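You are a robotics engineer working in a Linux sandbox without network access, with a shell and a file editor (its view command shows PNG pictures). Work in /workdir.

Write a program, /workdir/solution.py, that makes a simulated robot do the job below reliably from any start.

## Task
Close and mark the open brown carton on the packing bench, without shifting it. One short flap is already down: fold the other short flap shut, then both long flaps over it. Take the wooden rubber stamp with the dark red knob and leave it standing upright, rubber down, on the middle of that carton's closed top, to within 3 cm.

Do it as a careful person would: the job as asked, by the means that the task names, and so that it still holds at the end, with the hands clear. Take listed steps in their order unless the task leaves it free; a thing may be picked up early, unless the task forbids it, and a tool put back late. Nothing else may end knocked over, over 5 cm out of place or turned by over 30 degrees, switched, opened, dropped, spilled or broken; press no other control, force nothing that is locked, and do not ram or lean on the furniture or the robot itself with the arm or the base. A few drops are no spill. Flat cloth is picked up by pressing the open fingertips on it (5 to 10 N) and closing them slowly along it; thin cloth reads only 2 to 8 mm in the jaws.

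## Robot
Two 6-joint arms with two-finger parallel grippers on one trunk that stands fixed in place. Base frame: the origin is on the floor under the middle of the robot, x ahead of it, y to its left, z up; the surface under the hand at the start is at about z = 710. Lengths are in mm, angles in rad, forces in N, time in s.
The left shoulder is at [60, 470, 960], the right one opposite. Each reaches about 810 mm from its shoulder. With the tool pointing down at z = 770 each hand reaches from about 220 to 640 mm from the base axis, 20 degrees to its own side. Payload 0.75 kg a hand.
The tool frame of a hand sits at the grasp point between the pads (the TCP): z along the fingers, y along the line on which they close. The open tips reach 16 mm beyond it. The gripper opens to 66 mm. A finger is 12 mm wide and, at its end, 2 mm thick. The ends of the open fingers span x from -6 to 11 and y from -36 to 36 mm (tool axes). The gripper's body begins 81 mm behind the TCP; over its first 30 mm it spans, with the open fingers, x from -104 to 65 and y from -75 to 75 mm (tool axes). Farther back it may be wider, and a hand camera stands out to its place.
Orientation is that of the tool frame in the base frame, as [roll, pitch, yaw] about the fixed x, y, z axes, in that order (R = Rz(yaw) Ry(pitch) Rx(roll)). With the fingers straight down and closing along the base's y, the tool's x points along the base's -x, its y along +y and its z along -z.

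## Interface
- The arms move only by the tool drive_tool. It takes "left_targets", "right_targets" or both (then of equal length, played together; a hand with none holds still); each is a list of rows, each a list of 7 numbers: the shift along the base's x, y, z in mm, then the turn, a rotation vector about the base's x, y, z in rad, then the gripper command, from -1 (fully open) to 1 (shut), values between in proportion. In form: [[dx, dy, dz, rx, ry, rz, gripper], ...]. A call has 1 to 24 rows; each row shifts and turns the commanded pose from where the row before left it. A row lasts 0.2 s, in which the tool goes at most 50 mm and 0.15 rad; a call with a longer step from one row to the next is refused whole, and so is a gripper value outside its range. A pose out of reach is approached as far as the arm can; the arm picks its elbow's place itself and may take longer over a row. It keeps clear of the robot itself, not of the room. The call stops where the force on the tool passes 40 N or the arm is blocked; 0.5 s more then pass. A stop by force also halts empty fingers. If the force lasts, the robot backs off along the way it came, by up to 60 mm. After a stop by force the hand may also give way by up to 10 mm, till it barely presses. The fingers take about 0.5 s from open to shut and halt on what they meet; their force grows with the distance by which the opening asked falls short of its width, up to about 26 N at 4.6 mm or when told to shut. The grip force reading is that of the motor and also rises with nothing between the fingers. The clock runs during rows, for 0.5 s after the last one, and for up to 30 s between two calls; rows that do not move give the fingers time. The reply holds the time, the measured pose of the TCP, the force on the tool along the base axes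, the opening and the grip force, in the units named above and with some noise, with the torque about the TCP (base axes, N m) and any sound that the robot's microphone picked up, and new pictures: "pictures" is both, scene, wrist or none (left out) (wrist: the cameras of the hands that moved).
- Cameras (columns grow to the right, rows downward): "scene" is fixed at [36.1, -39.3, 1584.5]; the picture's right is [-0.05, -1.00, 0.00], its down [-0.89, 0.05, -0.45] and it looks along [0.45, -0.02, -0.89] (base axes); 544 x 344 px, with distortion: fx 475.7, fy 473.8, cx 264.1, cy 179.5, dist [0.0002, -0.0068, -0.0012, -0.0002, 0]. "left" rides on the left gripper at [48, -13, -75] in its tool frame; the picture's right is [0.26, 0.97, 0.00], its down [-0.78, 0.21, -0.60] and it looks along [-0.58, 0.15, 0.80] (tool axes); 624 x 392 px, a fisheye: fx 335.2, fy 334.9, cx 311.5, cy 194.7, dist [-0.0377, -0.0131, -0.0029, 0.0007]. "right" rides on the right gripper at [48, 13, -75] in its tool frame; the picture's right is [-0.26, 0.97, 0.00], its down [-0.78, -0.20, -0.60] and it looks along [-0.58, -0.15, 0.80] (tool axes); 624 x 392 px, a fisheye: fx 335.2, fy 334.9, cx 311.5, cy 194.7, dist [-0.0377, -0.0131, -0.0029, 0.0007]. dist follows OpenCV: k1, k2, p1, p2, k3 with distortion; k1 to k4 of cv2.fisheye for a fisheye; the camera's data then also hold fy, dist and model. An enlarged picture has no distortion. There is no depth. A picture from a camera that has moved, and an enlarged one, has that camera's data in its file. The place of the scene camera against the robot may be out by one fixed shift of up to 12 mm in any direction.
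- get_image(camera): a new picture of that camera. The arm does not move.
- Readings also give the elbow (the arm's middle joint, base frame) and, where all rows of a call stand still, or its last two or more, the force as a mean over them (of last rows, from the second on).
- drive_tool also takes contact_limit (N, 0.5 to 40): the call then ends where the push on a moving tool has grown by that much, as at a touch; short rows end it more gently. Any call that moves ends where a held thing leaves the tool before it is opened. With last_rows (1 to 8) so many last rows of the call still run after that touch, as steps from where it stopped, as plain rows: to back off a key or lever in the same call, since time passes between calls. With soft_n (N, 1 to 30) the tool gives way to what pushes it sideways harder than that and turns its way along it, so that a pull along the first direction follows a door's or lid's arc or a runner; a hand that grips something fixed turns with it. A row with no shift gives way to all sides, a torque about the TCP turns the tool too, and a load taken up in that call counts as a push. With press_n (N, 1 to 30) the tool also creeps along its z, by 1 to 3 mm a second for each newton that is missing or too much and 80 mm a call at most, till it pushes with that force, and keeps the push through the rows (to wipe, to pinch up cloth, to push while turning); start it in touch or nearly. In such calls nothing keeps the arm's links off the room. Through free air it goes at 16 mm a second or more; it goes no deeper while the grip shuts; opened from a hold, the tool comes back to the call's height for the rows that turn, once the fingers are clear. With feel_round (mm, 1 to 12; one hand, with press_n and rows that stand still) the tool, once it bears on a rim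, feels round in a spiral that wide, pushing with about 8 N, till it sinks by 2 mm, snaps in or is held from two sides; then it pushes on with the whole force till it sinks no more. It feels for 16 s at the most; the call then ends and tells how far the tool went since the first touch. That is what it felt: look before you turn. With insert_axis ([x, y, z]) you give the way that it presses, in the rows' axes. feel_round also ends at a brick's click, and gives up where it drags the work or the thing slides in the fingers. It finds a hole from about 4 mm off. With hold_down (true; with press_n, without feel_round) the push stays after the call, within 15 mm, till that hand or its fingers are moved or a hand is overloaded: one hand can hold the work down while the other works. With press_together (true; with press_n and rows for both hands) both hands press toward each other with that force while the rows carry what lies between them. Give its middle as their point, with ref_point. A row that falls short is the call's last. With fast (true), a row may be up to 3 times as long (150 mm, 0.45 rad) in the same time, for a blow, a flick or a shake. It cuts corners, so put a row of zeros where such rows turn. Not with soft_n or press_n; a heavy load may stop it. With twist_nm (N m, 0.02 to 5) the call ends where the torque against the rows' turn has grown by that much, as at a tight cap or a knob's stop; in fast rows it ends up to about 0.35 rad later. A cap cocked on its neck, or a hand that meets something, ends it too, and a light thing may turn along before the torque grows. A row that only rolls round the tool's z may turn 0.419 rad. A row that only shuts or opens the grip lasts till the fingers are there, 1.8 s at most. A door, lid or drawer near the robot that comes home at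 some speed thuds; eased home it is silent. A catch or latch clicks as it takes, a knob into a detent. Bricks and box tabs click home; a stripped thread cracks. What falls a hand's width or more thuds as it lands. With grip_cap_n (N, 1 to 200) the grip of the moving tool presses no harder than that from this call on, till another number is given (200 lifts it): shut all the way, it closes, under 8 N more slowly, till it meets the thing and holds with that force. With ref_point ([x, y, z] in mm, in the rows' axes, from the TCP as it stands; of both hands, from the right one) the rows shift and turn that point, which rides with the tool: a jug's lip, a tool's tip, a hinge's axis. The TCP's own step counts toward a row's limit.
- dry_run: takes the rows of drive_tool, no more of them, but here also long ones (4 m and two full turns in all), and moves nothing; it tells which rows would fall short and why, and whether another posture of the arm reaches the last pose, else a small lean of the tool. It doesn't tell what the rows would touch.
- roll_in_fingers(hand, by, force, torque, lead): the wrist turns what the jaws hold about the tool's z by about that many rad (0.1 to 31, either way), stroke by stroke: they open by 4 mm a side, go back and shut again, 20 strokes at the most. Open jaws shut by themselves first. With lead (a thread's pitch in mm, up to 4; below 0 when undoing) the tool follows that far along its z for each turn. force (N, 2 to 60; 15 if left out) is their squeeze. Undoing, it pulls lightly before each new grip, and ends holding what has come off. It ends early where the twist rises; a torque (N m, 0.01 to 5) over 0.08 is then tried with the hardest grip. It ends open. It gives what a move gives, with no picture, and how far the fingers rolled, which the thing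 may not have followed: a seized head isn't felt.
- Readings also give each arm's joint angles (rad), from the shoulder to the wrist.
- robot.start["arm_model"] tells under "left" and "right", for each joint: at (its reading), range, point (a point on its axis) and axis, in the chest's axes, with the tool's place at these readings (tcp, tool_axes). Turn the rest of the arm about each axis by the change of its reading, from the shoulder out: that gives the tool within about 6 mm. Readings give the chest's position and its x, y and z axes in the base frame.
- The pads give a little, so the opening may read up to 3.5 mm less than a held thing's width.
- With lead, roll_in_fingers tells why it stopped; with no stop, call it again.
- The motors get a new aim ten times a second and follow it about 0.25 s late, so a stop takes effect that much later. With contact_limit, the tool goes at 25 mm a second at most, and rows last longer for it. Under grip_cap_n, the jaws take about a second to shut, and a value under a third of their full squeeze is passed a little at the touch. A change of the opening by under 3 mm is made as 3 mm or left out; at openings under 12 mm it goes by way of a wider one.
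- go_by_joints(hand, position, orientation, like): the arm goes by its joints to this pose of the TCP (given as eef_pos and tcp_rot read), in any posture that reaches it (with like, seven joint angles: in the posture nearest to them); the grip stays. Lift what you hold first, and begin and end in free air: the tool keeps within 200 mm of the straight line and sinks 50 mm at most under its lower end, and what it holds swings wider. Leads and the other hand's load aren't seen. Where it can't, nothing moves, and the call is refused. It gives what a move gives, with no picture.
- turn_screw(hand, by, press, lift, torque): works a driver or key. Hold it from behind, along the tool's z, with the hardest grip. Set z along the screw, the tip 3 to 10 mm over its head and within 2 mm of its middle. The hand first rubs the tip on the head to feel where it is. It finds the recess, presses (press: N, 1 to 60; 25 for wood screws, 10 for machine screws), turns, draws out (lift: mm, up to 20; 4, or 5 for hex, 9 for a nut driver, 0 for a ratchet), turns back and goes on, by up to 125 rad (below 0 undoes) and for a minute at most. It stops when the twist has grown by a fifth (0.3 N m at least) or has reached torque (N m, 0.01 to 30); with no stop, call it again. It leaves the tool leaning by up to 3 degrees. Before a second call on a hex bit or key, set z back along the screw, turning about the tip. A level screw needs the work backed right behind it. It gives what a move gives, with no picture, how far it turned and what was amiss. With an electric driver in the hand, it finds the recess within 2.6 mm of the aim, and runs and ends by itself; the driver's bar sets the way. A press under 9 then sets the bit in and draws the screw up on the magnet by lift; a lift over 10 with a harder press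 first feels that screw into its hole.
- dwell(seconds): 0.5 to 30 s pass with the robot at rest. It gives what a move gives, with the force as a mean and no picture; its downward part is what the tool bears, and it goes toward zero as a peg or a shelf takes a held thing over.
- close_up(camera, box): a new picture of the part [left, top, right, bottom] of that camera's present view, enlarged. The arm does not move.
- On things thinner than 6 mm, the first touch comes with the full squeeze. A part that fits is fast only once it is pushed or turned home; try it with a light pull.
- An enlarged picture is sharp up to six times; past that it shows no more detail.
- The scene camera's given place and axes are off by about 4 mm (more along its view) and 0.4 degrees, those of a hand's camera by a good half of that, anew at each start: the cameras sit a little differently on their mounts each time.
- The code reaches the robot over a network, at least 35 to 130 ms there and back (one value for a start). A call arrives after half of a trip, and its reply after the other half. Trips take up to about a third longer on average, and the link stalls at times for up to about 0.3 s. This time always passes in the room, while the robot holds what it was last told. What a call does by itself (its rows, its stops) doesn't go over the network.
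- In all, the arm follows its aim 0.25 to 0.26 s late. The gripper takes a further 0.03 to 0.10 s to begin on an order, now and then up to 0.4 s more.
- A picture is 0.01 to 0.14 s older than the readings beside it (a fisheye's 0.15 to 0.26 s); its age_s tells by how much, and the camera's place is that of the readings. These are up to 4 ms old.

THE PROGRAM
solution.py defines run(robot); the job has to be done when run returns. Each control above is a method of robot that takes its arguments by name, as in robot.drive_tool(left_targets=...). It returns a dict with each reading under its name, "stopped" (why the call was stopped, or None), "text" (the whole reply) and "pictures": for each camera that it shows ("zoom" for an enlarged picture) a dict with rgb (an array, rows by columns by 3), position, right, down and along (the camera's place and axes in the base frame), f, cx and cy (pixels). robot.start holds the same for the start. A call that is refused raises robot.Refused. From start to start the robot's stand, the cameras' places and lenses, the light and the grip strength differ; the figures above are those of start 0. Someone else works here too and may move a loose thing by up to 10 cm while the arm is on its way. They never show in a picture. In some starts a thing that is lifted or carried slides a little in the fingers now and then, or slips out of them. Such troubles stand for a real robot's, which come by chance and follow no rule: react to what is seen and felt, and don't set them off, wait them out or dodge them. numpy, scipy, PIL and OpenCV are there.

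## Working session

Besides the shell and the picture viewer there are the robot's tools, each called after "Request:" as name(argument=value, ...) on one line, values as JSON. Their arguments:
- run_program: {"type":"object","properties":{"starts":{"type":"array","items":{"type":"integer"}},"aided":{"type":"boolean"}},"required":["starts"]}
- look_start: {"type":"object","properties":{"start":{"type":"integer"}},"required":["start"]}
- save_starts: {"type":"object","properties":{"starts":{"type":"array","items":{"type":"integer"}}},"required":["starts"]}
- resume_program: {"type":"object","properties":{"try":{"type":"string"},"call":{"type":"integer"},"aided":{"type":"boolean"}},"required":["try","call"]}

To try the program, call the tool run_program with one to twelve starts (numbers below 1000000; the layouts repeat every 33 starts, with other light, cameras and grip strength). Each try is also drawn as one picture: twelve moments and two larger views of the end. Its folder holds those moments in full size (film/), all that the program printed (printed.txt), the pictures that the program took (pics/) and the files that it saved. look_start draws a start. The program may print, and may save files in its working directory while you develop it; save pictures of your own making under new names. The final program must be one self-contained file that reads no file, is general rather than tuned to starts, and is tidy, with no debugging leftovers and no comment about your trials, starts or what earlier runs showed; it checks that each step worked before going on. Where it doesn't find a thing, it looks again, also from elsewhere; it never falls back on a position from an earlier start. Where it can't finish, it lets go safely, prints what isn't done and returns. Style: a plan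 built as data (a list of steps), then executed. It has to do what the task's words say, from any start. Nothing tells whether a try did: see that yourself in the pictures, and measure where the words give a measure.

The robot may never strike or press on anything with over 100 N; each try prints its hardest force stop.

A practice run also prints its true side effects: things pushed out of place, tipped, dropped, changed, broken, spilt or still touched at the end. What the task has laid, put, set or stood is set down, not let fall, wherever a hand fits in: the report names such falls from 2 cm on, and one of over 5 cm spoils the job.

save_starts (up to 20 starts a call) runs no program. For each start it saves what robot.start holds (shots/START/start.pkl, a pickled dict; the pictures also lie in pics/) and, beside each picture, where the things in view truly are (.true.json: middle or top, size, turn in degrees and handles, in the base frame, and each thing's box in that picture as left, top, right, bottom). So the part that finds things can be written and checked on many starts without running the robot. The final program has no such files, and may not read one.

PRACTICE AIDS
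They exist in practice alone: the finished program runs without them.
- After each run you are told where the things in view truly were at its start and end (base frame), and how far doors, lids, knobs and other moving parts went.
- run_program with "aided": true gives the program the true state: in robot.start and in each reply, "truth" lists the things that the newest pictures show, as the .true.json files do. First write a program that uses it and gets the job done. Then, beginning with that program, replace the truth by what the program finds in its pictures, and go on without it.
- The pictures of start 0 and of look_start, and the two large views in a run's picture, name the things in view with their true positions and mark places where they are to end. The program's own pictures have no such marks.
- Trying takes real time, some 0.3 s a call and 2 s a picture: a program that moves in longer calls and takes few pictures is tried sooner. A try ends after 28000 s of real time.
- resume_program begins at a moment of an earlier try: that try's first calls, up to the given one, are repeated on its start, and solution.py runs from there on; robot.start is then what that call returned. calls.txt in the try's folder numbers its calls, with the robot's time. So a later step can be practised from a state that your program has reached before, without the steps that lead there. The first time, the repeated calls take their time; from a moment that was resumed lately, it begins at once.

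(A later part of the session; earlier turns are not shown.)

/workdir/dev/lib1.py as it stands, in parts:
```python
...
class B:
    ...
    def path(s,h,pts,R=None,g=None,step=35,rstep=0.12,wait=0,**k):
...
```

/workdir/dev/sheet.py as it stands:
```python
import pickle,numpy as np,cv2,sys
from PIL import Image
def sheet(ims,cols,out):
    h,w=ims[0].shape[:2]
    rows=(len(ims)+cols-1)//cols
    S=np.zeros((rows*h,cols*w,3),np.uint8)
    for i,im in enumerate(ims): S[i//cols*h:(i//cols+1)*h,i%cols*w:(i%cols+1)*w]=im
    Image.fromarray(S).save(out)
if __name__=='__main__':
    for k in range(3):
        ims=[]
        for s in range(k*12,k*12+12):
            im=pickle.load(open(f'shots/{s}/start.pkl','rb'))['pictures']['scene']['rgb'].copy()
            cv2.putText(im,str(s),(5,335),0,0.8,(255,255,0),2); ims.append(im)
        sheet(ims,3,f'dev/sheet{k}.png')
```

Request:
run_program(starts=[0,1,2], aided=true)

```text
start 0: the program ran to its end; ended at 79 s after 58 calls; force stops 0; side effects: none; picture: runs/006_start0/film.png
truly, at the start (base frame, mm): packing carton right flap middle [420.0, -85.0, 866.0], turned to 5.0 degrees (shut -90.0, open 60.0); packing carton back flap middle [479.0, 0.0, 870.0], turned to 4.0 degrees (shut -90.0, open 60.0); packing carton front flap middle [360.0, 0.0, 870.0], turned to 6.0 degrees (shut -90.0, open 60.0); rubber stamp middle [364.0, -248.0, 761.0], turned -90.0 degrees; packing carton middle [420.0, 0.0, 773.0], turned -90.0 degrees; packing carton left flap middle [420.0, 53.0, 837.0], turned to -90.0 degrees (shut -90.0, open 60.0); jar candle middle [420.0, 0.0, 761.0], turned -90.0 degrees; ink pad middle [400.0, -248.0, 718.0], turned -90.0 degrees
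truly, at the end (base frame, mm): packing carton right flap middle [420.0, -54.0, 837.0], turned to -90.0 degrees (shut -90.0, open 60.0); packing carton back flap middle [449.0, 0.0, 842.0], turned to -90.0 degrees (shut -90.0, open 60.0); packing carton front flap middle [391.0, 0.0, 842.0], turned to -90.0 degrees (shut -90.0, open 60.0); rubber stamp middle [419.0, 1.0, 881.0], turned -88.0 degrees; packing carton middle [420.0, 0.0, 773.0], turned -90.0 degrees; ink pad middle [400.0, -248.0, 718.0], turned -90.0 degrees; packing carton left flap middle [420.0, 53.0, 837.0], turned to -90.0 degrees (shut -90.0, open 60.0)
truly, parts that move: packing carton right flap turns from -90 (shut) to 60 (open) degrees: 5 at the start, -90 to 5 on the way, -90 at the end; packing carton back flap turns from -90 (shut) to 60 (open) degrees: 4 at the start, -90 to 4 on the way, -90 at the end; packing carton front flap turns from -90 (shut) to 60 (open) degrees: 6 at the start, -90 to 6 on the way, -90 at the end; packing carton left flap turns from -90 (shut) to 60 (open) degrees: -90 at the start, -90 to -90 on the way, -90 at the end
21.0], -87.0, 1)
lift t 59.8 r [ 364.2 -248.1  879.9] e [ -5.3  -4.8 -10. ] F [ 0.7 -0.5 -8.9] op 24.0  b-90.0 f-90.0 l-90.0 r-90.0 ([420.0, 0.0], -90.0) ([362.0, -248.0, 857.0], -88.0, 1)
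lift t 61.0 r [ 365.5 -247.   916.2] e [ -4.   -3.7 -10.1] F [ 0.5 -0.6 -9.7] op 24.0  b-90.0 f-90.0 l-90.0 r-90.0 ([420.0, 0.0], -90.0) ([364.0, -247.0, 894.0], -88.0, 1)
carry t 62.4 r [ 379.1 -187.4  927.1] e [-3.  -4.9  0. ] F [-9.9 -8.2 -1.8] op 24.0  b-90.0 f-90.0 l-90.0 r-90.0 ([420.0, 0.0], -90.0) ([378.0, -187.0, 904.0], -88.0, 1)
carry t 63.8 r [ 391.8 -126.1  927.3] e [-2.9 -4.4 -0.6] F [-10.5 -10.6  -1.8] op 24.0  b-90.0 f-90.0 l-90.0 r-90.0 ([420.0, 0.0], -90.0) ([390.0, -125.0, 904.0], -88.0, 1)
carry t 65.2 r [406.1 -65.7 927.2] e [-1.3 -4.9 -1.5] F [-11.  -13.2  -1.6] op 24.0  b-90.0 f-90.0 l-90.0 r-90.0 ([420.0, 0.0], -90.0) ([404.0, -64.0, 903.0], -88.0, 1)
carry t 66.6 r [418.6  -4.5 925.2] e [-1.4 -4.5 -4.3] F [-12.4 -17.2  -2.9] op 24.0  b-90.0 f-90.0 l-90.0 r-90.0 ([420.0, 0.0], -90.0) ([417.0, -3.0, 901.0], -89.0, 1)
down t 67.6 r [419.6  -2.5 916. ] e [-0.4 -2.5  1.5] F [2.6 3.2 5.4] op 24.0  b-90.0 f-90.0 l-90.0 r-90.0 ([420.0, 0.0], -90.0) ([418.0, -1.0, 892.0], -89.0, 1)
press t 68.4 r [419.5  -3.  912. ] e [-0.5 -3.   0.5] F [3.6 2.7 5.4] op 24.0  b-90.0 f-90.0 l-90.0 r-90.0 ([420.0, 0.0], -90.0) ([417.0, -1.0, 888.0], -88.0, 1)
press t 69.2 r [419.6  -2.6 909.3] e [-0.4 -2.6  0.8] F [3.3 2.8 6. ] op 24.0  b-90.0 f-90.0 l-90.0 r-90.0 ([420.0, 0.0], -90.0) ([418.0, -1.0, 885.0], -88.0, 1)
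press t 70.0 r [419.8  -2.1 906.5] e [-0.2 -2.1  1. ] F [2.5 3.3 5.9] op 24.0  b-90.0 f-90.0 l-90.0 r-90.0 ([420.0, 0.0], -90.0) ([418.0, 0.0, 882.0], -88.0, 1)
press t 70.8 r [420.5  -1.5 905.5] e [ 0.5 -1.5  3. ] F [4.6 5.8 9.4] op 24.0  b-90.0 f-90.0 l-90.0 r-90.0 ([420.0, 0.0], -90.0) ([418.0, 0.0, 881.0], -88.0, 1)
press t 71.9 r [421.4  -1.  905.1] e [ 1.4 -1.   5.6] F [ 8.1  9.5 13.2] op 24.0  b-90.0 f-90.0 l-90.0 r-90.0 ([420.0, 0.0], -90.0) ([419.0, 1.0, 881.0], -88.0, 1)
open t 73.5 r [420.7  -2.2 900.5] e [ 0.7 -2.2  1. ] F [ 0.5 -0.6  4.2] op 66.0  b-90.0 f-90.0 l-90.0 r-90.0 ([420.0, 0.0], -90.0) ([419.0, 1.0, 881.0], -88.0, 0)
back t 75.1 r [409.  -17.5 932.7] e [  0.3  -2.8 -23.9] F [ 6.5  5.6 -5.5] op 66.0  b-90.0 f-90.0 l-90.0 r-90.0 ([420.0, 0.0], -90.0) ([419.0, 1.0, 881.0], -88.0, 0)
end t 79.1 r [ 251.8 -397.7 1032.1] e [1.8 2.3 2.1] F [8.7 3.4 2.9] op 66.0  b-90.0 f-90.0 l-90.0 r-90.0 ([420.0, 0.0], -90.0) ([419.0, 1.0, 881.0], -88.0, 0)

start 1: the program ran to its end; ended at 81 s after 59 calls; force stops 0; side effects: none; picture: runs/006_start1/film.png
truly, at the start (base frame, mm): packing carton right flap middle [420.0, 15.0, 866.0], turned to 5.0 degrees (shut -90.0, open 60.0); packing carton back flap middle [479.0, 100.0, 870.0], turned to 4.0 degrees (shut -90.0, open 60.0); packing carton front flap middle [360.0, 100.0, 870.0], turned to 6.0 degrees (shut -90.0, open 60.0); rubber stamp middle [364.0, -148.0, 761.0], turned -90.0 degrees; packing carton middle [420.0, 100.0, 773.0], turned -90.0 degrees; packing carton left flap middle [420.0, 153.0, 837.0], turned to -90.0 degrees (shut -90.0, open 60.0); jar candle middle [420.0, 100.0, 761.0], turned -90.0 degrees; ink pad middle [400.0, -148.0, 718.0], turned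 -90.0 degrees
truly, at the end (base frame, mm): packing carton right flap middle [420.0, 46.0, 838.0], turned to -88.6 degrees (shut -90.0, open 60.0); packing carton back flap middle [449.0, 99.0, 842.0], turned to -90.0 degrees (shut -90.0, open 60.0); packing carton front flap middle [391.0, 99.0, 842.0], turned to -90.0 degrees (shut -90.0, open 60.0); rubber stamp middle [418.0, 106.0, 881.0], turned -85.0 degrees; packing carton middle [420.0, 99.0, 773.0], turned -90.0 degrees; packing carton left flap middle [420.0, 153.0, 837.0], turned to -90.0 degrees (shut -90.0, open 60.0); jar candle middle [420.0, 99.0, 761.0], turned -90.0 degrees; ink pad middle [400.0, -148.0, 718.0], turned -90.0 degrees
truly, parts that move: packing carton right flap turns from -90 (shut) to 60 (open) degrees: 5 at the start, -88.6 to 5 on the way, -88.6 at the end; packing carton back flap turns from -90 (shut) to 60 (open) degrees: 4 at the start, -90 to 4 on the way, -90 at the end; packing carton front flap turns from -90 (shut) to 60 (open) degrees: 6 at the start, -90 to 6 on the way, -90 at the end; packing carton left flap turns from -90 (shut) to 60 (open) degrees: -90 at the start, -90 to -90 on the way, -90 at the end
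-21.0, 916.0], -86.0, 9)
carry t 63.0 r [404.3  33.7 929.6] e [-2.2 -4.6  1.9] F [-10.5 -15.9  -1.4] op 23.5  b-90.0 f-90.0 l-90.0 r-88.6 ([420.0, 99.0], -90.0) ([406.0, 40.0, 916.0], -86.0, 9)
carry t 64.4 r [419.5  92.9 928.2] e [-0.5 -6.1 -1.3] F [-13.8 -22.1  -1.9] op 23.5  b-90.0 f-90.0 l-90.0 r-88.6 ([420.0, 99.0], -90.0) ([420.0, 100.0, 914.0], -85.0, 9)
down t 65.4 r [420.7  96.5 920.4] e [ 0.7 -2.5  5.9] F [3.3 1.6 5.7] op 23.5  b-90.0 f-90.0 l-90.0 r-88.6 ([420.0, 99.0], -90.0) ([422.0, 103.0, 907.0], -86.0, 9)
press t 66.2 r [421.   97.  916.2] e [ 1.  -2.   4.7] F [2.  2.7 6.4] op 23.5  b-90.0 f-90.0 l-90.0 r-88.6 ([420.0, 99.0], -90.0) ([422.0, 104.0, 903.0], -86.0, 9)
press t 67.0 r [420.6  97.5 913.2] e [ 0.6 -1.5  4.7] F [1.5 1.3 6. ] op 23.5  b-90.0 f-90.0 l-90.0 r-88.6 ([420.0, 99.0], -90.0) ([422.0, 104.0, 899.0], -86.0, 9)
press t 67.8 r [420.6  97.6 910.9] e [ 0.6 -1.4  5.4] F [3.2 3.4 5.4] op 23.5  b-90.0 f-90.0 l-90.0 r-88.6 ([420.0, 99.0], -90.0) ([422.0, 104.0, 897.0], -86.0, 9)
press t 68.6 r [420.8  97.9 908.2] e [ 0.8 -1.1  5.7] F [2.  3.7 5.7] op 23.5  b-90.0 f-90.0 l-90.0 r-88.6 ([420.0, 99.0], -90.0) ([422.0, 105.0, 894.0], -86.0, 9)
press t 69.4 r [420.5  98.2 905.5] e [ 0.5 -0.8  6. ] F [2.  2.9 5.1] op 23.5  b-90.0 f-90.0 l-90.0 r-88.6 ([420.0, 99.0], -90.0) ([422.0, 105.0, 892.0], -86.0, 9)
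press t 70.2 r [420.8  97.9 902.4] e [ 0.8 -1.1  5.9] F [1.4 3.3 6.4] op 23.5  b-90.0 f-90.0 l-90.0 r-88.6 ([420.0, 99.0], -90.0) ([422.0, 105.0, 889.0], -86.0, 9)
press t 71.0 r [420.6  97.5 899.2] e [ 0.6 -1.5  5.7] F [1.6 4.2 5.9] op 23.5  b-90.0 f-90.0 l-90.0 r-88.6 ([420.0, 99.0], -90.0) ([422.0, 104.0, 886.0], -86.0, 9)
press t 71.8 r [420.7  97.8 897.8] e [ 0.7 -1.2  7.3] F [2.7 3.6 6.9] op 23.5  b-90.0 f-90.0 l-90.0 r-88.6 ([420.0, 99.0], -90.0) ([422.0, 104.0, 884.0], -86.0, 9)
press t 72.6 r [421.   98.7 897.7] e [ 1.  -0.3 10.2] F [2.8 3.9 7.5] op 23.5  b-90.0 f-90.0 l-90.0 r-88.6 ([420.0, 99.0], -90.0) ([423.0, 105.0, 884.0], -85.0, 9)
open t 74.6 r [420.5  98.7 897.3] e [ 0.5 -0.3  9.8] F [0.3 2.2 0. ] op 66.0  b-90.0 f-90.0 l-90.0 r-88.6 ([420.0, 99.0], -90.0) ([418.0, 106.0, 881.0], -85.0, 0)
back t 76.0 r [399.9  65.7 912.2] e [  0.5  -0.7 -21.3] F [13.4 19.9 -3. ] op 66.0  b-90.0 f-90.0 l-90.0 r-88.6 ([420.0, 99.0], -90.0) ([418.0, 106.0, 881.0], -85.0, 0)
end t 80.6 r [ 252.7 -395.7 1039. ] e [2.7 4.3 9. ] F [11.   4.7  3.8] op 66.0  b-90.0 f-90.0 l-90.0 r-88.6 ([420.0, 99.0], -90.0) ([418.0, 106.0, 881.0], -85.0, 0)

start 2: the program ran to its end; ended at 77 s after 58 calls; force stops 0; side effects: none; picture: runs/006_start2/film.png
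truly, at the start (base frame, mm): packing carton right flap middle [420.0, -34.0, 866.0], turned to 5.0 degrees (shut -90.0, open 60.0); packing carton back flap middle [479.0, 50.0, 870.0], turned to 4.0 degrees (shut -90.0, open 60.0); packing carton front flap middle [360.0, 50.0, 870.0], turned to 6.0 degrees (shut -90.0, open 60.0); rubber stamp middle [364.0, -198.0, 761.0], turned -90.0 degrees; packing carton middle [420.0, 50.0, 773.0], turned -90.0 degrees; packing carton left flap middle [420.0, 103.0, 837.0], turned to -90.0 degrees (shut -90.0, open 60.0); jar candle middle [420.0, 50.0, 761.0], turned -90.0 degrees; ink pad middle [400.0, -198.0, 718.0], turned -90.0 degrees
truly, at the end (base frame, mm): packing carton right flap middle [420.0, -4.0, 837.0], turned to -90.0 degrees (shut -90.0, open 60.0); packing carton back flap middle [449.0, 50.0, 842.0], turned to -90.0 degrees (shut -90.0, open 60.0); packing carton front flap middle [391.0, 50.0, 842.0], turned to -90.0 degrees (shut -90.0, open 60.0); rubber stamp middle [415.0, 48.0, 881.0], turned -83.0 degrees; packing carton middle [420.0, 50.0, 773.0], turned -90.0 degrees; packing carton left flap middle [420.0, 103.0, 837.0], turned to -90.0 degrees (shut -90.0, open 60.0); ink pad middle [400.0, -198.0, 718.0], turned -90.0 degrees; jar candle middle [420.0, 50.0, 761.0], turned -90.0 degrees
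truly, parts that move: packing carton right flap turns from -90 (shut) to 60 (open) degrees: 5 at the start, -90 to 5 on the way, -90 at the end; packing carton back flap turns from -90 (shut) to 60 (open) degrees: 4 at the start, -90 to 4 on the way, -90 at the end; packing carton front flap turns from -90 (shut) to 60 (open) degrees: 6 at the start, -90 to 6 on the way, -90 at the end; packing carton left flap turns from -90 (shut) to 60 (open) degrees: -90 at the start, -90 to -90 on the way, -90 at the end
 -84.0, 9)
carry t 59.1 r [ 378.3 -138.   927.1] e [-3.4 -5.9  1.7] F [-10.5 -10.7  -1.8] op 25.3  b-90.0 f-85.2 l-90.0 r-90.0 ([420.0, 50.0], -90.0) ([380.0, -138.0, 908.0], -84.0, 8)
carry t 60.5 r [392.8 -75.2 927.6] e [-1.7 -3.8  0.9] F [ -9.8 -12.6  -2.6] op 25.3  b-90.0 f-85.2 l-90.0 r-90.0 ([420.0, 50.0], -90.0) ([394.0, -75.0, 908.0], -84.0, 8)
carry t 61.8 r [405.2 -15.8 927.2] e [-2.1 -5.1 -0.9] F [-10.7 -15.7  -2.5] op 25.3  b-90.0 f-85.2 l-90.0 r-90.0 ([420.0, 50.0], -90.0) ([406.0, -16.0, 908.0], -83.0, 9)
carry t 63.2 r [419.9  44.7 927. ] e [-0.1 -5.3 -2.5] F [-14.1 -20.7  -3.8] op 25.3  b-90.0 f-85.2 l-90.0 r-90.0 ([420.0, 50.0], -90.0) ([420.0, 44.0, 908.0], -83.0, 9)
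down t 64.1 r [420.4  46.9 918.3] e [ 0.4 -3.1  3.8] F [3.2 3.2 6.1] op 25.3  b-90.0 f-85.2 l-90.0 r-90.0 ([420.0, 50.0], -90.0) ([420.0, 46.0, 900.0], -83.0, 9)
press t 64.9 r [420.7  47.4 915.2] e [ 0.7 -2.6  3.7] F [3.6 4.  6.5] op 25.3  b-90.0 f-85.2 l-90.0 r-90.0 ([420.0, 50.0], -90.0) ([421.0, 47.0, 897.0], -83.0, 9)
press t 65.6 r [420.   47.4 911.4] e [ 0.  -2.6  2.9] F [3.2 4.3 5.6] op 25.3  b-90.0 f-85.2 l-90.0 r-90.0 ([420.0, 50.0], -90.0) ([420.0, 47.0, 893.0], -83.0, 9)
press t 66.4 r [420.3  47.3 908.3] e [ 0.3 -2.7  2.8] F [2.4 2.5 5.4] op 25.3  b-90.0 f-85.2 l-90.0 r-90.0 ([420.0, 50.0], -90.0) ([420.0, 47.0, 890.0], -83.0, 9)
press t 67.2 r [420.5  47.7 905.9] e [ 0.5 -2.3  3.4] F [3.7 4.1 5.7] op 25.3  b-90.0 f-85.2 l-90.0 r-90.0 ([420.0, 50.0], -90.0) ([421.0, 47.0, 887.0], -83.0, 9)
press t 67.9 r [420.5  47.7 903.1] e [ 0.5 -2.3  3.6] F [3.2 2.6 5. ] op 25.3  b-90.0 f-87.3 l-90.0 r-90.0 ([420.0, 50.0], -90.0) ([421.0, 47.0, 884.0], -83.0, 9)
press t 68.7 r [420.8  48.7 901.6] e [ 0.8 -1.3  5.1] F [3.5 2.9 8. ] op 25.3  b-90.0 f-88.6 l-90.0 r-90.0 ([420.0, 50.0], -90.0) ([421.0, 48.0, 883.0], -83.0, 9)
press t 69.4 r [421.   49.2 901.2] e [ 1.  -0.8  7.7] F [1.8 3.6 7.1] op 25.3  b-90.0 f-88.7 l-90.0 r-90.0 ([420.0, 50.0], -90.0) ([421.0, 48.0, 883.0], -83.0, 9)
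open t 71.0 r [420.4  47.8 895.4] e [ 0.4 -2.2  1.9] F [0.5 0.4 3.4] op 66.0  b-90.0 f-90.0 l-90.0 r-90.0 ([420.0, 50.0], -90.0) ([415.0, 48.0, 881.0], -83.0, 0) heard: thud
back t 72.6 r [404.1  25.5 925.4] e [  0.1  -1.3 -21.1] F [12.2 19.1 -1.8] op 66.0  b-90.0 f-90.0 l-90.0 r-90.0 ([420.0, 50.0], -90.0) ([415.0, 48.0, 881.0], -83.0, 0)
end t 76.9 r [ 252.6 -398.4 1034.4] e [2.6 1.6 4.4] F [9.6 5.1 3.6] op 66.0  b-90.0 f-90.0 l-90.0 r-90.0 ([420.0, 50.0], -90.0) ([415.0, 48.0, 881.0], -83.0, 0)
```

```bash
cd /workdir; for d in $(ls -d runs/* | tail -3 | head -2); do echo $d; cat $d/printed.txt; done
```

```text
runs/006_start0
 t 4.0 r [ 251.1 -399.4 1034.1] e [1.1 0.6 4.1] F [8.  3.4 6.3] op 66.0  b4.0 f6.0 l-90.0 r5.0 ([420.0, 0.0], -90.0) ([364.0, -248.0, 761.0], -90.0, 0)
right right tilt 2
at t 8.5 r [ 419.  -120.   898.5] e [-0.9 -2.5  4.5] F [1.8 1.6 5.3] op 0.0  b4.0 f6.0 l-90.0 r5.0 ([420.0, 0.0], -90.0) ([364.0, -248.0, 761.0], -90.0, 0)
half t 10.9 r [418.4 -60.7 886.3] e [-1.5 -4.5 -0.1] F [-14.7 -16.8  -2.9] op 0.0  b4.0 f6.0 l-90.0 r-44.0 ([420.0, 0.0], -90.0) ([364.0, -248.0, 761.0], -90.0, 0)
arc t 12.3 r [418.1 -47.9 861.9] e [-1.8 -5.7 -0.2] F [-10.1 -13.1   2.4] op 0.0  b4.0 f6.0 l-90.0 r-84.9 ([420.0, 0.0], -90.0) ([364.0, -248.0, 761.0], -90.0, 0)
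press t 13.1 r [418.1 -46.4 859.3] e [-1.8 -4.2  0.2] F [-7.  -8.7  2.7] op 0.0  b4.0 f6.0 l-90.0 r-88.4 ([420.0, 0.0], -90.0) ([364.0, -248.0, 761.0], -90.0, 0)
press t 13.9 r [418.2 -46.1 858.1] e [-1.7 -3.9  2. ] F [-7.7 -9.3  4. ] op 0.0  b4.0 f6.0 l-90.0 r-90.0 ([420.0, 0.0], -90.0) ([364.0, -248.0, 761.0], -90.0, 0) heard: thud
press t 14.7 r [418.6 -45.8 857.9] e [-1.3 -3.6  4.8] F [ 5.7  5.8 13. ] op 0.0  b4.0 f6.0 l-90.0 r-90.0 ([420.0, 0.0], -90.0) ([364.0, -248.0, 761.0], -90.0, 0)
up t 16.5 r [419.9 -44.9 944.7] e [ -0.   -2.7 -15.3] F [-7.5 -8.9 -6.5] op 0.0  b4.0 f6.0 l-90.0 r-90.0 ([420.0, 0.0], -90.0) ([364.0, -248.0, 761.0], -90.0, 0)
front left tilt 6
at t 23.5 l [328.5  18.8 906.3] e [0.9 2.2 7.4] F [ 1.4 -2.6  6. ] op 0.0  b4.0 f6.0 l-90.0 r-90.0 ([420.0, 0.0], -90.0) ([364.0, -248.0, 761.0], -90.0, 0)
half t 25.9 l [386.5  19.3 893.1] e [-2.4  2.7  1.8] F [-15.   17.8  -2.1] op 0.0  b4.0 f-34.5 l-90.0 r-90.0 ([420.0, 0.0], -90.0) ([364.0, -248.0, 761.0], -90.0, 0)
arc t 27.3 l [400.   20.  869.3] e [-2.9  3.4  2.3] F [-12.6  15.1   0.9] op 0.0  b4.0 f-70.3 l-90.0 r-90.0 ([420.0, 0.0], -90.0) ([364.0, -248.0, 761.0], -90.0, 0)
press t 28.1 l [400.9  18.6 868. ] e [-2.  2.  4.] F [-1.9  1.4  4.9] op 0.0  b4.0 f-72.5 l-90.0 r-90.0 ([420.0, 0.0], -90.0) ([364.0, -248.0, 761.0], -90.0, 0)
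press t 28.9 l [401.7  18.3 865.9] e [-1.2  1.7  4.9] F [-0.3 -0.9  5.4] op 0.0  b4.0 f-75.7 l-90.0 r-90.0 ([420.0, 0.0], -90.0) ([364.0, -248.0, 761.0], -90.0, 0)
press t 29.7 l [401.8  18.2 863.9] e [-1.1  1.6  5.9] F [ 3.3 -4.6  6. ] op 0.0  b4.0 f-78.1 l-90.0 r-90.0 ([420.0, 0.0], -90.0) ([364.0, -248.0, 761.0], -90.0, 0)
press t 30.5 l [402.   17.8 861.2] e [-0.9  1.2  6.2] F [ 2.6 -3.   4.9] op 0.0  b4.0 f-81.9 l-90.0 r-90.0 ([420.0, 0.0], -90.0) ([364.0, -248.0, 761.0], -90.0, 0)
press t 31.4 l [402.   18.  857.9] e [-0.9  1.4  5.9] F [ 2.1 -3.3  5.2] op 0.0  b4.0 f-86.7 l-90.0 r-90.0 ([420.0, 0.0], -90.0) ([364.0, -248.0, 761.0], -90.0, 0)
press t 32.2 l [401.9  18.5 855.4] e [-1.   1.9  6.4] F [ 2.  -3.9  6.3] op 0.0  b4.0 f-90.0 l-90.0 r-90.0 ([420.0, 0.0], -90.0) ([364.0, -248.0, 761.0], -90.0, 0) heard: thud
press t 33.0 l [402.1  18.3 854.9] e [-0.8  1.7  8.9] F [ 5.8 -7.2 11.6] op 0.0  b4.0 f-90.0 l-90.0 r-90.0 ([420.0, 0.0], -90.0) ([364.0, -248.0, 761.0], -90.0, 0)
up t 34.8 l [401.   17.8 938.2] e [ -1.9   1.2 -21.8] F [-1.1  2.1 -7.9] op 0.0  b4.0 f-90.0 l-90.0 r-90.0 ([420.0, 0.0], -90.0) ([364.0, -248.0, 761.0], -90.0, 0)
back left tilt 30
at t 37.6 l [507.8  24.6 901.7] e [-2.1  1.9  4.8] F [ 2.8 -2.3  5.5] op 0.0  b4.0 f-90.0 l-90.0 r-90.0 ([420.0, 0.0], -90.0) ([364.0, -248.0, 761.0], -90.0, 0)
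half t 40.0 l [447.1  27.4 869.9] e [ -1.5   4.7 -19.4] F [ 18.3 -15.7  -4. ] op 0.0  b-61.6 f-90.0 l-90.0 r-90.0 ([420.0, 0.0], -90.0) ([364.0, -248.0, 761.0], -90.0, 0)
arc t 41.4 l [433.2  28.3 851.7] e [ -1.4   5.6 -13.3] F [ 14.  -11.3  -1.6] op 0.0  b-90.0 f-90.0 l-90.0 r-90.0 ([420.0, 0.0], -90.0) ([364.0, -248.0, 761.0], -90.0, 0) heard: thud
press t 42.2 l [433.4  27.8 851.7] e [ -1.2   5.1 -10.3] F [ 12.6 -10.8   0.2] op 0.0  b-90.0 f-90.0 l-90.0 r-90.0 ([420.0, 0.0], -90.0) ([364.0, -248.0, 761.0], -90.0, 0)
press t 43.0 l [433.3  27.7 851.4] e [-1.3  5.  -7.6] F [ 12.  -10.3   1.8] op 0.0  b-90.0 f-90.0 l-90.0 r-90.0 ([420.0, 0.0], -90.0) ([364.0, -248.0, 761.0], -90.0, 0)
up t 44.8 l [432.8  25.7 935.3] e [ -1.8   3.  -24.7] F [ 0.6  0.3 -8.2] op 0.0  b-90.0 f-90.0 l-90.0 r-90.0 ([420.0, 0.0], -90.0) ([364.0, -248.0, 761.0], -90.0, 0)
carry tilt 18
above t 50.1 r [ 345.4 -269.8  912.7] e [-5.4 -4.6  2.1] F [-8.5 -5.5  1.3] op 66.0  b-90.0 f-90.0 l-90.0 r-90.0 ([420.0, 0.0], -90.0) ([364.0, -248.0, 761.0], -90.0, 0)
near t 51.5 r [ 351.2 -264.1  845.9] e [-1.5 -1.4  4.8] F [2.7 0.2 6.4] op 66.0  b-90.0 f-90.0 l-90.0 r-90.0 ([420.0, 0.0], -90.0) ([364.0, -248.0, 761.0], -90.0, 0)
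at t 54.4 r [ 363.9 -247.7  783.7] e [-5.6 -4.4  2.9] F [-7.6 -5.2  5.6] op 66.0  b-90.0 f-90.0 l-90.0 r-90.0 ([420.0, 0.0], -90.0) ([364.0, -248.0, 761.0], -90.0, 0)
shut t 56.2 r [ 365.3 -246.1  784.1] e [-4.2 -2.8  3.3] F [-9.  -5.3  4.4] op 24.0  b-90.0 f-90.0 l-90.0 r-90.0 ([420.0, 0.0], -90.0) ([362.0, -246.0, 762.0], -87.0, 0)
lift t 57.4 r [ 361.2 -249.1  807.7] e [-8.3 -5.8 -9.5] F [ -1.3   0.6 -10.1] op 24.0  b-90.0 f-90.0 l-90.0 r-90.0 ([420.0, 0.0], -90.0) ([358.0, -249.0, 785.0], -87.0, 1)
lift t 58.6 r [ 362.4 -248.8  843.5] e [ -7.1  -5.5 -10. ] F [ -0.6  -1.1 -10.4] op 24.0  b-90.0 f-90.0 l-90.0 r-90.0 ([420.0, 0.0], -90.0) ([360.0, -249.0, 821.0], -87.0, 1)
lift t 59.8 r [ 364.2 -248.1  879.9] e [ -5.3  -4.8 -10. ] F [ 0.7 -0.5 -8.9] op 24.0  b-90.0 f-90.0 l-90.0 r-90.0 ([420.0, 0.0], -90.0) ([362.0, -248.0, 857.0], -88.0, 1)
lift t 61.0 r [ 365.5 -247.   916.2] e [ -4.   -3.7 -10.1] F [ 0.5 -0.6 -9.7] op 24.0  b-90.0 f-90.0 l-90.0 r-90.0 ([420.0, 0.0], -90.0) ([364.0, -247.0, 894.0], -88.0, 1)
carry t 62.4 r [ 379.1 -187.4  927.1] e [-3.  -4.9  0. ] F [-9.9 -8.2 -1.8] op 24.0  b-90.0 f-90.0 l-90.0 r-90.0 ([420.0, 0.0], -90.0) ([378.0, -187.0, 904.0], -88.0, 1)
carry t 63.8 r [ 391.8 -126.1  927.3] e [-2.9 -4.4 -0.6] F [-10.5 -10.6  -1.8] op 24.0  b-90.0 f-90.0 l-90.0 r-90.0 ([420.0, 0.0], -90.0) ([390.0, -125.0, 904.0], -88.0, 1)
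carry t 65.2 r [406.1 -65.7 927.2] e [-1.3 -4.9 -1.5] F [-11.  -13.2  -1.6] op 24.0  b-90.0 f-90.0 l-90.0 r-90.0 ([420.0, 0.0], -90.0) ([404.0, -64.0, 903.0], -88.0, 1)
carry t 66.6 r [418.6  -4.5 925.2] e [-1.4 -4.5 -4.3] F [-12.4 -17.2  -2.9] op 24.0  b-90.0 f-90.0 l-90.0 r-90.0 ([420.0, 0.0], -90.0) ([417.0, -3.0, 901.0], -89.0, 1)
down t 67.6 r [419.6  -2.5 916. ] e [-0.4 -2.5  1.5] F [2.6 3.2 5.4] op 24.0  b-90.0 f-90.0 l-90.0 r-90.0 ([420.0, 0.0], -90.0) ([418.0, -1.0, 892.0], -89.0, 1)
press t 68.4 r [419.5  -3.  912. ] e [-0.5 -3.   0.5] F [3.6 2.7 5.4] op 24.0  b-90.0 f-90.0 l-90.0 r-90.0 ([420.0, 0.0], -90.0) ([417.0, -1.0, 888.0], -88.0, 1)
press t 69.2 r [419.6  -2.6 909.3] e [-0.4 -2.6  0.8] F [3.3 2.8 6. ] op 24.0  b-90.0 f-90.0 l-90.0 r-90.0 ([420.0, 0.0], -90.0) ([418.0, -1.0, 885.0], -88.0, 1)
press t 70.0 r [419.8  -2.1 906.5] e [-0.2 -2.1  1. ] F [2.5 3.3 5.9] op 24.0  b-90.0 f-90.0 l-90.0 r-90.0 ([420.0, 0.0], -90.0) ([418.0, 0.0, 882.0], -88.0, 1)
press t 70.8 r [420.5  -1.5 905.5] e [ 0.5 -1.5  3. ] F [4.6 5.8 9.4] op 24.0  b-90.0 f-90.0 l-90.0 r-90.0 ([420.0, 0.0], -90.0) ([418.0, 0.0, 881.0], -88.0, 1)
press t 71.9 r [421.4  -1.  905.1] e [ 1.4 -1.   5.6] F [ 8.1  9.5 13.2] op 24.0  b-90.0 f-90.0 l-90.0 r-90.0 ([420.0, 0.0], -90.0) ([419.0, 1.0, 881.0], -88.0, 1)
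open t 73.5 r [420.7  -2.2 900.5] e [ 0.7 -2.2  1. ] F [ 0.5 -0.6  4.2] op 66.0  b-90.0 f-90.0 l-90.0 r-90.0 ([420.0, 0.0], -90.0) ([419.0, 1.0, 881.0], -88.0, 0)
back t 75.1 r [409.  -17.5 932.7] e [  0.3  -2.8 -23.9] F [ 6.5  5.6 -5.5] op 66.0  b-90.0 f-90.0 l-90.0 r-90.0 ([420.0, 0.0], -90.0) ([419.0, 1.0, 881.0], -88.0, 0)
end t 79.1 r [ 251.8 -397.7 1032.1] e [1.8 2.3 2.1] F [8.7 3.4 2.9] op 66.0  b-90.0 f-90.0 l-90.0 r-90.0 ([420.0, 0.0], -90.0) ([419.0, 1.0, 881.0], -88.0, 0)
runs/006_start1
 t 4.2 r [ 251.4 -397.1 1035. ] e [1.4 2.9 5. ] F [10.8  4.9  3.4] op 66.0  b4.0 f6.0 l-90.0 r5.0 ([420.0, 100.0], -90.0) ([364.0, -148.0, 761.0], -90.0, 0)
right right tilt 26
at t 9.0 r [418.6 -24.3 899.5] e [-0.2 -0.4  7.1] F [2.4 2.2 5.9] op 0.0  b4.0 f6.0 l-90.0 r5.0 ([420.0, 100.0], -90.0) ([364.0, -148.0, 761.0], -90.0, 0)
half t 11.4 r [418.6  32.9 886.7] e [-0.2 -4.5  1.9] F [-15.9 -19.5  -1.6] op 0.0  b4.0 f6.0 l-90.0 r-34.3 ([420.0, 100.0], -90.0) ([364.0, -148.0, 761.0], -90.0, 0)
arc t 12.8 r [417.5  46.9 860.3] e [-1.3 -4.6 -0.2] F [-15.  -19.1   2. ] op 0.0  b4.0 f6.0 l-90.0 r-76.4 ([420.0, 100.0], -90.0) ([364.0, -148.0, 761.0], -90.0, 0)
press t 13.5 r [418.7  48.2 860.2] e [-0.1 -3.3  2.7] F [-5.  -7.2  4.4] op 0.0  b4.0 f6.0 l-90.0 r-77.4 ([420.0, 100.0], -90.0) ([364.0, -148.0, 761.0], -90.0, 0)
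press t 14.3 r [419.6  49.1 860.1] e [ 0.8 -2.4  5.6] F [3.6 3.5 7. ] op 0.0  b4.0 f6.0 l-90.0 r-77.8 ([420.0, 100.0], -90.0) ([364.0, -148.0, 761.0], -90.0, 0)
up t 16.1 r [415.4  48.1 930.1] e [ -3.4  -3.4 -29.9] F [-0.5  0.6 -8.7] op 0.0  b4.0 f6.0 l-90.0 r-80.3 ([420.0, 100.0], -90.0) ([364.0, -148.0, 761.0], -90.0, 0)
front left tilt 0
at t 23.1 l [327.1 114.3 904. ] e [-0.9 -0.7  5. ] F [ 2.5 -2.3  6.1] op 0.0  b4.0 f6.0 l-90.0 r-80.3 ([420.0, 100.0], -90.0) ([364.0, -148.0, 761.0], -90.0, 0)
half t 25.5 l [384.9 117.7 892.2] e [-4.5  2.7  0.8] F [-12.7  12.3  -0.9] op 0.0  b4.0 f-40.0 l-90.0 r-80.3 ([420.0, 100.0], -90.0) ([364.0, -148.0, 761.0], -90.0, 0)
arc t 26.9 l [398.6 119.  867.3] e [-4.8  4.   0.2] F [-11.1  11.4   1.4] op 0.0  b4.0 f-80.3 l-90.0 r-86.9 ([420.0, 100.0], -90.0) ([364.0, -148.0, 761.0], -90.0, 0)
press t 27.7 l [399.7 118.6 866.3] e [-3.7  3.6  2.2] F [-9.3  8.6  2.8] op 0.0  b4.0 f-82.4 l-90.0 r-87.2 ([420.0, 100.0], -90.0) ([364.0, -148.0, 761.0], -90.0, 0)
press t 28.5 l [400.6 117.7 864.2] e [-2.8  2.7  3.1] F [-4.1  3.4  3.5] op 0.0  b4.0 f-84.9 l-90.0 r-87.6 ([420.0, 100.0], -90.0) ([364.0, -148.0, 761.0], -90.0, 0)
press t 29.3 l [401.2 116.9 862.3] e [-2.2  1.9  4.2] F [-2.   1.8  5. ] op 0.0  b4.0 f-87.8 l-90.0 r-88.0 ([420.0, 100.0], -90.0) ([364.0, -148.0, 761.0], -90.0, 0)
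press t 30.1 l [401.6 116.3 860.6] e [-1.8  1.3  5.5] F [ 1.5 -1.4  9.3] op 0.0  b4.0 f-90.0 l-90.0 r-88.3 ([420.0, 100.0], -90.0) ([364.0, -148.0, 761.0], -90.0, 0) heard: thud
press t 30.9 l [401.8 116.1 860.5] e [-1.6  1.1  8.4] F [ 2.  -1.1 13.7] op 0.0  b4.0 f-90.0 l-90.0 r-88.3 ([420.0, 100.0], -90.0) ([364.0, -148.0, 761.0], -90.0, 0)
up t 32.7 l [402.5 116.9 939.5] e [ -0.9   1.9 -20.5] F [-0.5  0.6 -8.7] op 0.0  b4.0 f-90.0 l-90.0 r-88.4 ([420.0, 100.0], -90.0) ([364.0, -148.0, 761.0], -90.0, 0)
back left tilt 10
at t 35.7 l [510.9 119.7 901.2] e [-0.4  2.   2.4] F [ 4.6 -3.9  5.5] op 0.0  b4.0 f-90.0 l-90.0 r-88.4 ([420.0, 100.0], -90.0) ([364.0, -148.0, 761.0], -90.0, 0)
half t 38.0 l [447.4 121.3 873.8] e [ -2.5   3.6 -17.4] F [ 18.  -13.8  -1.9] op 0.0  b-71.5 f-90.0 l-90.0 r-88.4 ([420.0, 100.0], -90.0) ([364.0, -148.0, 761.0], -90.0, 0)
arc t 39.4 l [435.9 121.8 860.7] e [-0.   4.1 -6.2] F [ 14.7 -10.5   4.1] op 0.0  b-90.0 f-90.0 l-90.0 r-88.5 ([420.0, 100.0], -90.0) ([364.0, -148.0, 761.0], -90.0, 0) heard: thud
press t 40.2 l [436.  121.7 860.7] e [ 0.1  4.  -3.2] F [13.4 -8.8  5.6] op 0.0  b-90.0 f-90.0 l-90.0 r-88.5 ([420.0, 100.0], -90.0) ([364.0, -148.0, 761.0], -90.0, 0)
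press t 41.0 l [436.1 121.6 860.7] e [ 0.2  3.9 -0.2] F [11.5 -7.6  9.6] op 0.0  b-90.0 f-90.0 l-90.0 r-88.5 ([420.0, 99.0], -90.0) ([364.0, -148.0, 761.0], -90.0, 0)
up t 42.6 l [433.  120.  938.9] e [ -2.9   2.3 -21.1] F [-0.8  0.4 -9. ] op 0.0  b-90.0 f-90.0 l-90.0 r-88.6 ([420.0, 99.0], -90.0) ([364.0, -148.0, 761.0], -90.0, 0)
carry tilt 40
above t 48.0 r [ 336.  -188.   905.1] e [-3.9 -2.   7.5] F [-5.8 -6.9  3.3] op 66.0  b-90.0 f-90.0 l-90.0 r-88.6 ([420.0, 99.0], -90.0) ([364.0, -148.0, 761.0], -90.0, 0)
near t 49.4 r [ 344.9 -180.6  837.8] e [ 1.5 -0.   7.8] F [-2.1  1.2  5.2] op 66.0  b-90.0 f-90.0 l-90.0 r-88.6 ([420.0, 99.0], -90.0) ([364.0, -148.0, 761.0], -90.0, 0)
at t 52.1 r [ 363.3 -147.9  783.1] e [-2.7 -4.2  6.5] F [-6.  -7.   7.9] op 66.0  b-90.0 f-90.0 l-90.0 r-88.6 ([420.0, 99.0], -90.0) ([364.0, -148.0, 761.0], -90.0, 0)
shut t 53.9 r [ 363.1 -146.2  783.1] e [-2.9 -2.5  6.5] F [-5.8 -6.3  3.6] op 23.5  b-90.0 f-90.0 l-90.0 r-88.6 ([420.0, 99.0], -90.0) ([367.0, -149.0, 764.0], -88.0, 8)
lift t 55.1 r [ 360.4 -148.1  804.7] e [-5.6 -4.4 -8.3] F [ 3.7  2.8 -9. ] op 23.5  b-90.0 f-90.0 l-90.0 r-88.6 ([420.0, 99.0], -90.0) ([365.0, -150.0, 786.0], -88.0, 9)
lift t 56.4 r [ 358.8 -148.9  839.1] e [ -7.2  -5.2 -10.2] F [ 0.8  0.4 -6.9] op 23.5  b-90.0 f-90.0 l-90.0 r-88.6 ([420.0, 99.0], -90.0) ([364.0, -149.0, 822.0], -88.0, 9)
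lift t 57.6 r [ 361.4 -148.1  876.3] e [-4.6 -4.4 -9.4] F [-1.7  1.6 -8. ] op 23.5  b-90.0 f-90.0 l-90.0 r-88.6 ([420.0, 99.0], -90.0) ([367.0, -146.0, 862.0], -88.0, 9)
lift t 58.8 r [ 362.7 -147.6  911.2] e [ -3.3  -3.9 -10.9] F [ -0.5   1.8 -10.1] op 23.5  b-90.0 f-90.0 l-90.0 r-88.6 ([420.0, 99.0], -90.0) ([367.0, -143.0, 898.0], -87.0, 9)
carry t 60.2 r [380.1 -88.9 927. ] e [ 0.6 -5.9  3. ] F [ -9.5 -10.8  -0.3] op 23.5  b-90.0 f-90.0 l-90.0 r-88.6 ([420.0, 99.0], -90.0) ([384.0, -84.0, 914.0], -87.0, 8)
carry t 61.6 r [391.5 -27.4 929.3] e [-1.5 -5.1  3.5] F [ -9.  -13.1  -0.8] op 23.5  b-90.0 f-90.0 l-90.0 r-88.6 ([420.0, 99.0], -90.0) ([394.0, -21.0, 916.0], -86.0, 9)
carry t 63.0 r [404.3  33.7 929.6] e [-2.2 -4.6  1.9] F [-10.5 -15.9  -1.4] op 23.5  b-90.0 f-90.0 l-90.0 r-88.6 ([420.0, 99.0], -90.0) ([406.0, 40.0, 916.0], -86.0, 9)
carry t 64.4 r [419.5  92.9 928.2] e [-0.5 -6.1 -1.3] F [-13.8 -22.1  -1.9] op 23.5  b-90.0 f-90.0 l-90.0 r-88.6 ([420.0, 99.0], -90.0) ([420.0, 100.0, 914.0], -85.0, 9)
down t 65.4 r [420.7  96.5 920.4] e [ 0.7 -2.5  5.9] F [3.3 1.6 5.7] op 23.5  b-90.0 f-90.0 l-90.0 r-88.6 ([420.0, 99.0], -90.0) ([422.0, 103.0, 907.0], -86.0, 9)
press t 66.2 r [421.   97.  916.2] e [ 1.  -2.   4.7] F [2.  2.7 6.4] op 23.5  b-90.0 f-90.0 l-90.0 r-88.6 ([420.0, 99.0], -90.0) ([422.0, 104.0, 903.0], -86.0, 9)
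press t 67.0 r [420.6  97.5 913.2] e [ 0.6 -1.5  4.7] F [1.5 1.3 6. ] op 23.5  b-90.0 f-90.0 l-90.0 r-88.6 ([420.0, 99.0], -90.0) ([422.0, 104.0, 899.0], -86.0, 9)
press t 67.8 r [420.6  97.6 910.9] e [ 0.6 -1.4  5.4] F [3.2 3.4 5.4] op 23.5  b-90.0 f-90.0 l-90.0 r-88.6 ([420.0, 99.0], -90.0) ([422.0, 104.0, 897.0], -86.0, 9)
press t 68.6 r [420.8  97.9 908.2] e [ 0.8 -1.1  5.7] F [2.  3.7 5.7] op 23.5  b-90.0 f-90.0 l-90.0 r-88.6 ([420.0, 99.0], -90.0) ([422.0, 105.0, 894.0], -86.0, 9)
press t 69.4 r [420.5  98.2 905.5] e [ 0.5 -0.8  6. ] F [2.  2.9 5.1] op 23.5  b-90.0 f-90.0 l-90.0 r-88.6 ([420.0, 99.0], -90.0) ([422.0, 105.0, 892.0], -86.0, 9)
press t 70.2 r [420.8  97.9 902.4] e [ 0.8 -1.1  5.9] F [1.4 3.3 6.4] op 23.5  b-90.0 f-90.0 l-90.0 r-88.6 ([420.0, 99.0], -90.0) ([422.0, 105.0, 889.0], -86.0, 9)
press t 71.0 r [420.6  97.5 899.2] e [ 0.6 -1.5  5.7] F [1.6 4.2 5.9] op 23.5  b-90.0 f-90.0 l-90.0 r-88.6 ([420.0, 99.0], -90.0) ([422.0, 104.0, 886.0], -86.0, 9)
press t 71.8 r [420.7  97.8 897.8] e [ 0.7 -1.2  7.3] F [2.7 3.6 6.9] op 23.5  b-90.0 f-90.0 l-90.0 r-88.6 ([420.0, 99.0], -90.0) ([422.0, 104.0, 884.0], -86.0, 9)
press t 72.6 r [421.   98.7 897.7] e [ 1.  -0.3 10.2] F [2.8 3.9 7.5] op 23.5  b-90.0 f-90.0 l-90.0 r-88.6 ([420.0, 99.0], -90.0) ([423.0, 105.0, 884.0], -85.0, 9)
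open t 74.6 r [420.5  98.7 897.3] e [ 0.5 -0.3  9.8] F [0.3 2.2 0. ] op 66.0  b-90.0 f-90.0 l-90.0 r-88.6 ([420.0, 99.0], -90.0) ([418.0, 106.0, 881.0], -85.0, 0)
back t 76.0 r [399.9  65.7 912.2] e [  0.5  -0.7 -21.3] F [13.4 19.9 -3. ] op 66.0  b-90.0 f-90.0 l-90.0 r-88.6 ([420.0, 99.0], -90.0) ([418.0, 106.0, 881.0], -85.0, 0)
end t 80.6 r [ 252.7 -395.7 1039. ] e [2.7 4.3 9. ] F [11.   4.7  3.8] op 66.0  b-90.0 f-90.0 l-90.0 r-88.6 ([420.0, 99.0], -90.0) ([418.0, 106.0, 881.0], -85.0, 0)
```

View /workdir/runs/006_start1/film.png

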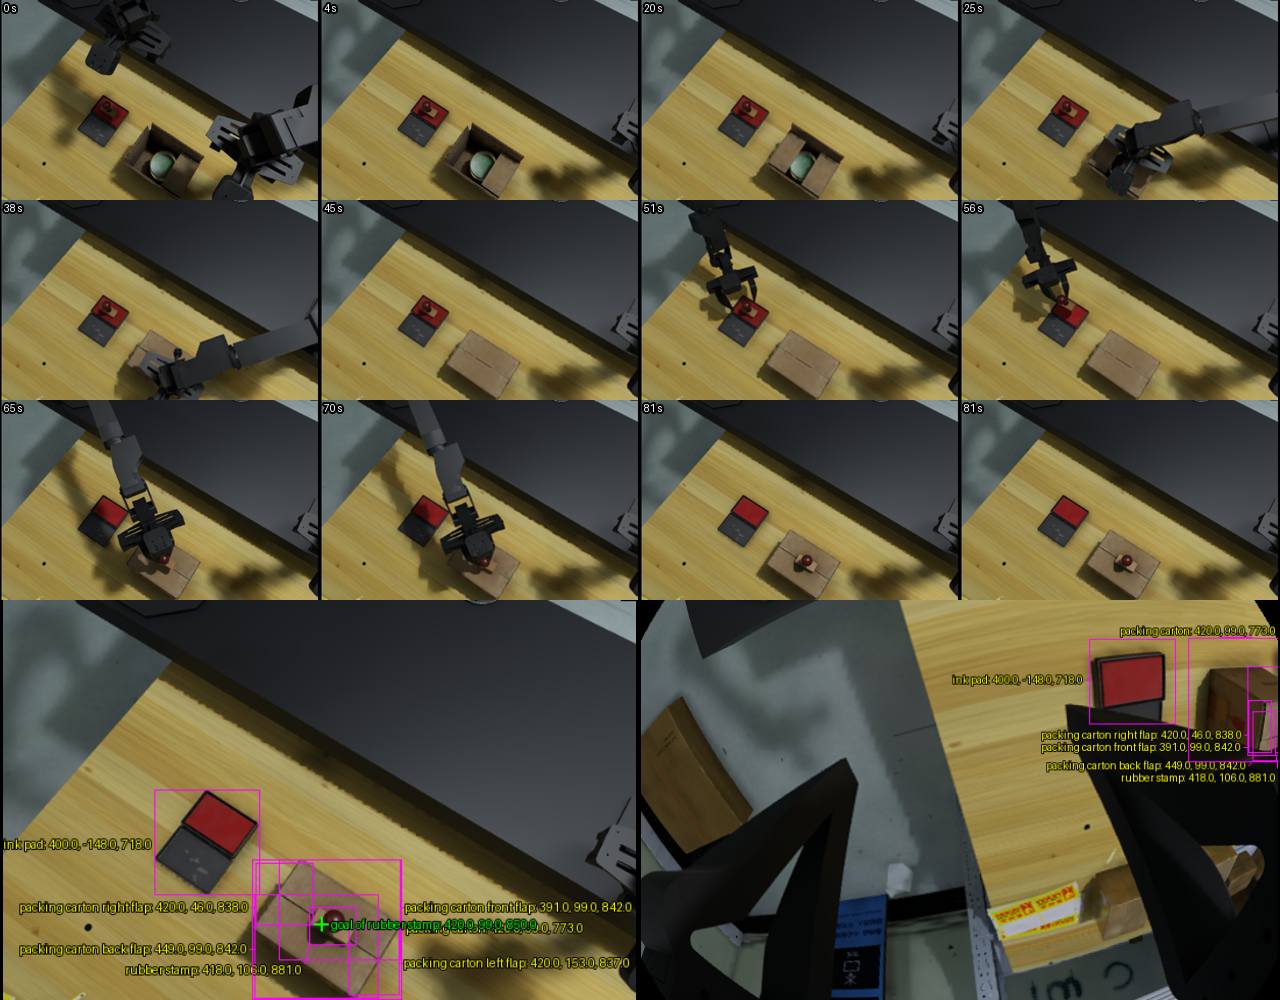

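```bash
cd /workdir; cat > dev/show.py <<'E'
import sys; sys.path.insert(0,'/workdir/dev')
from sheet import *
import glob
# show.py run pattern cols [from to]
f=sorted(glob.glob(f'/workdir/runs/{sys.argv[1]}/pics/{sys.argv[2]}.png'))
if len(sys.argv)>4: f=f[int(sys.argv[4]):int(sys.argv[5])]
ims=[]
for x in f:
    im=np.array(Image.open(x).convert('RGB')); s=min(624/im.shape[1],392/im.shape[0]); im=cv2.resize(im,None,fx=s,fy=s,interpolation=cv2.INTER_AREA)
    c=np.zeros((392,624,3),'u1'); c[:im.shape[0],:im.shape[1]]=im[:392,:624]
    cv2.putText(c,x.split('/')[-1][:-4],(5,385),0,0.6,(255,255,0),2); ims.append(c)
sheet(ims,int(sys.argv[3]),'/workdir/dev/v.png'); print(len(f))
E
python3 dev/show.py 006_start1 '*right' 2 1 9
```

```text
6
```

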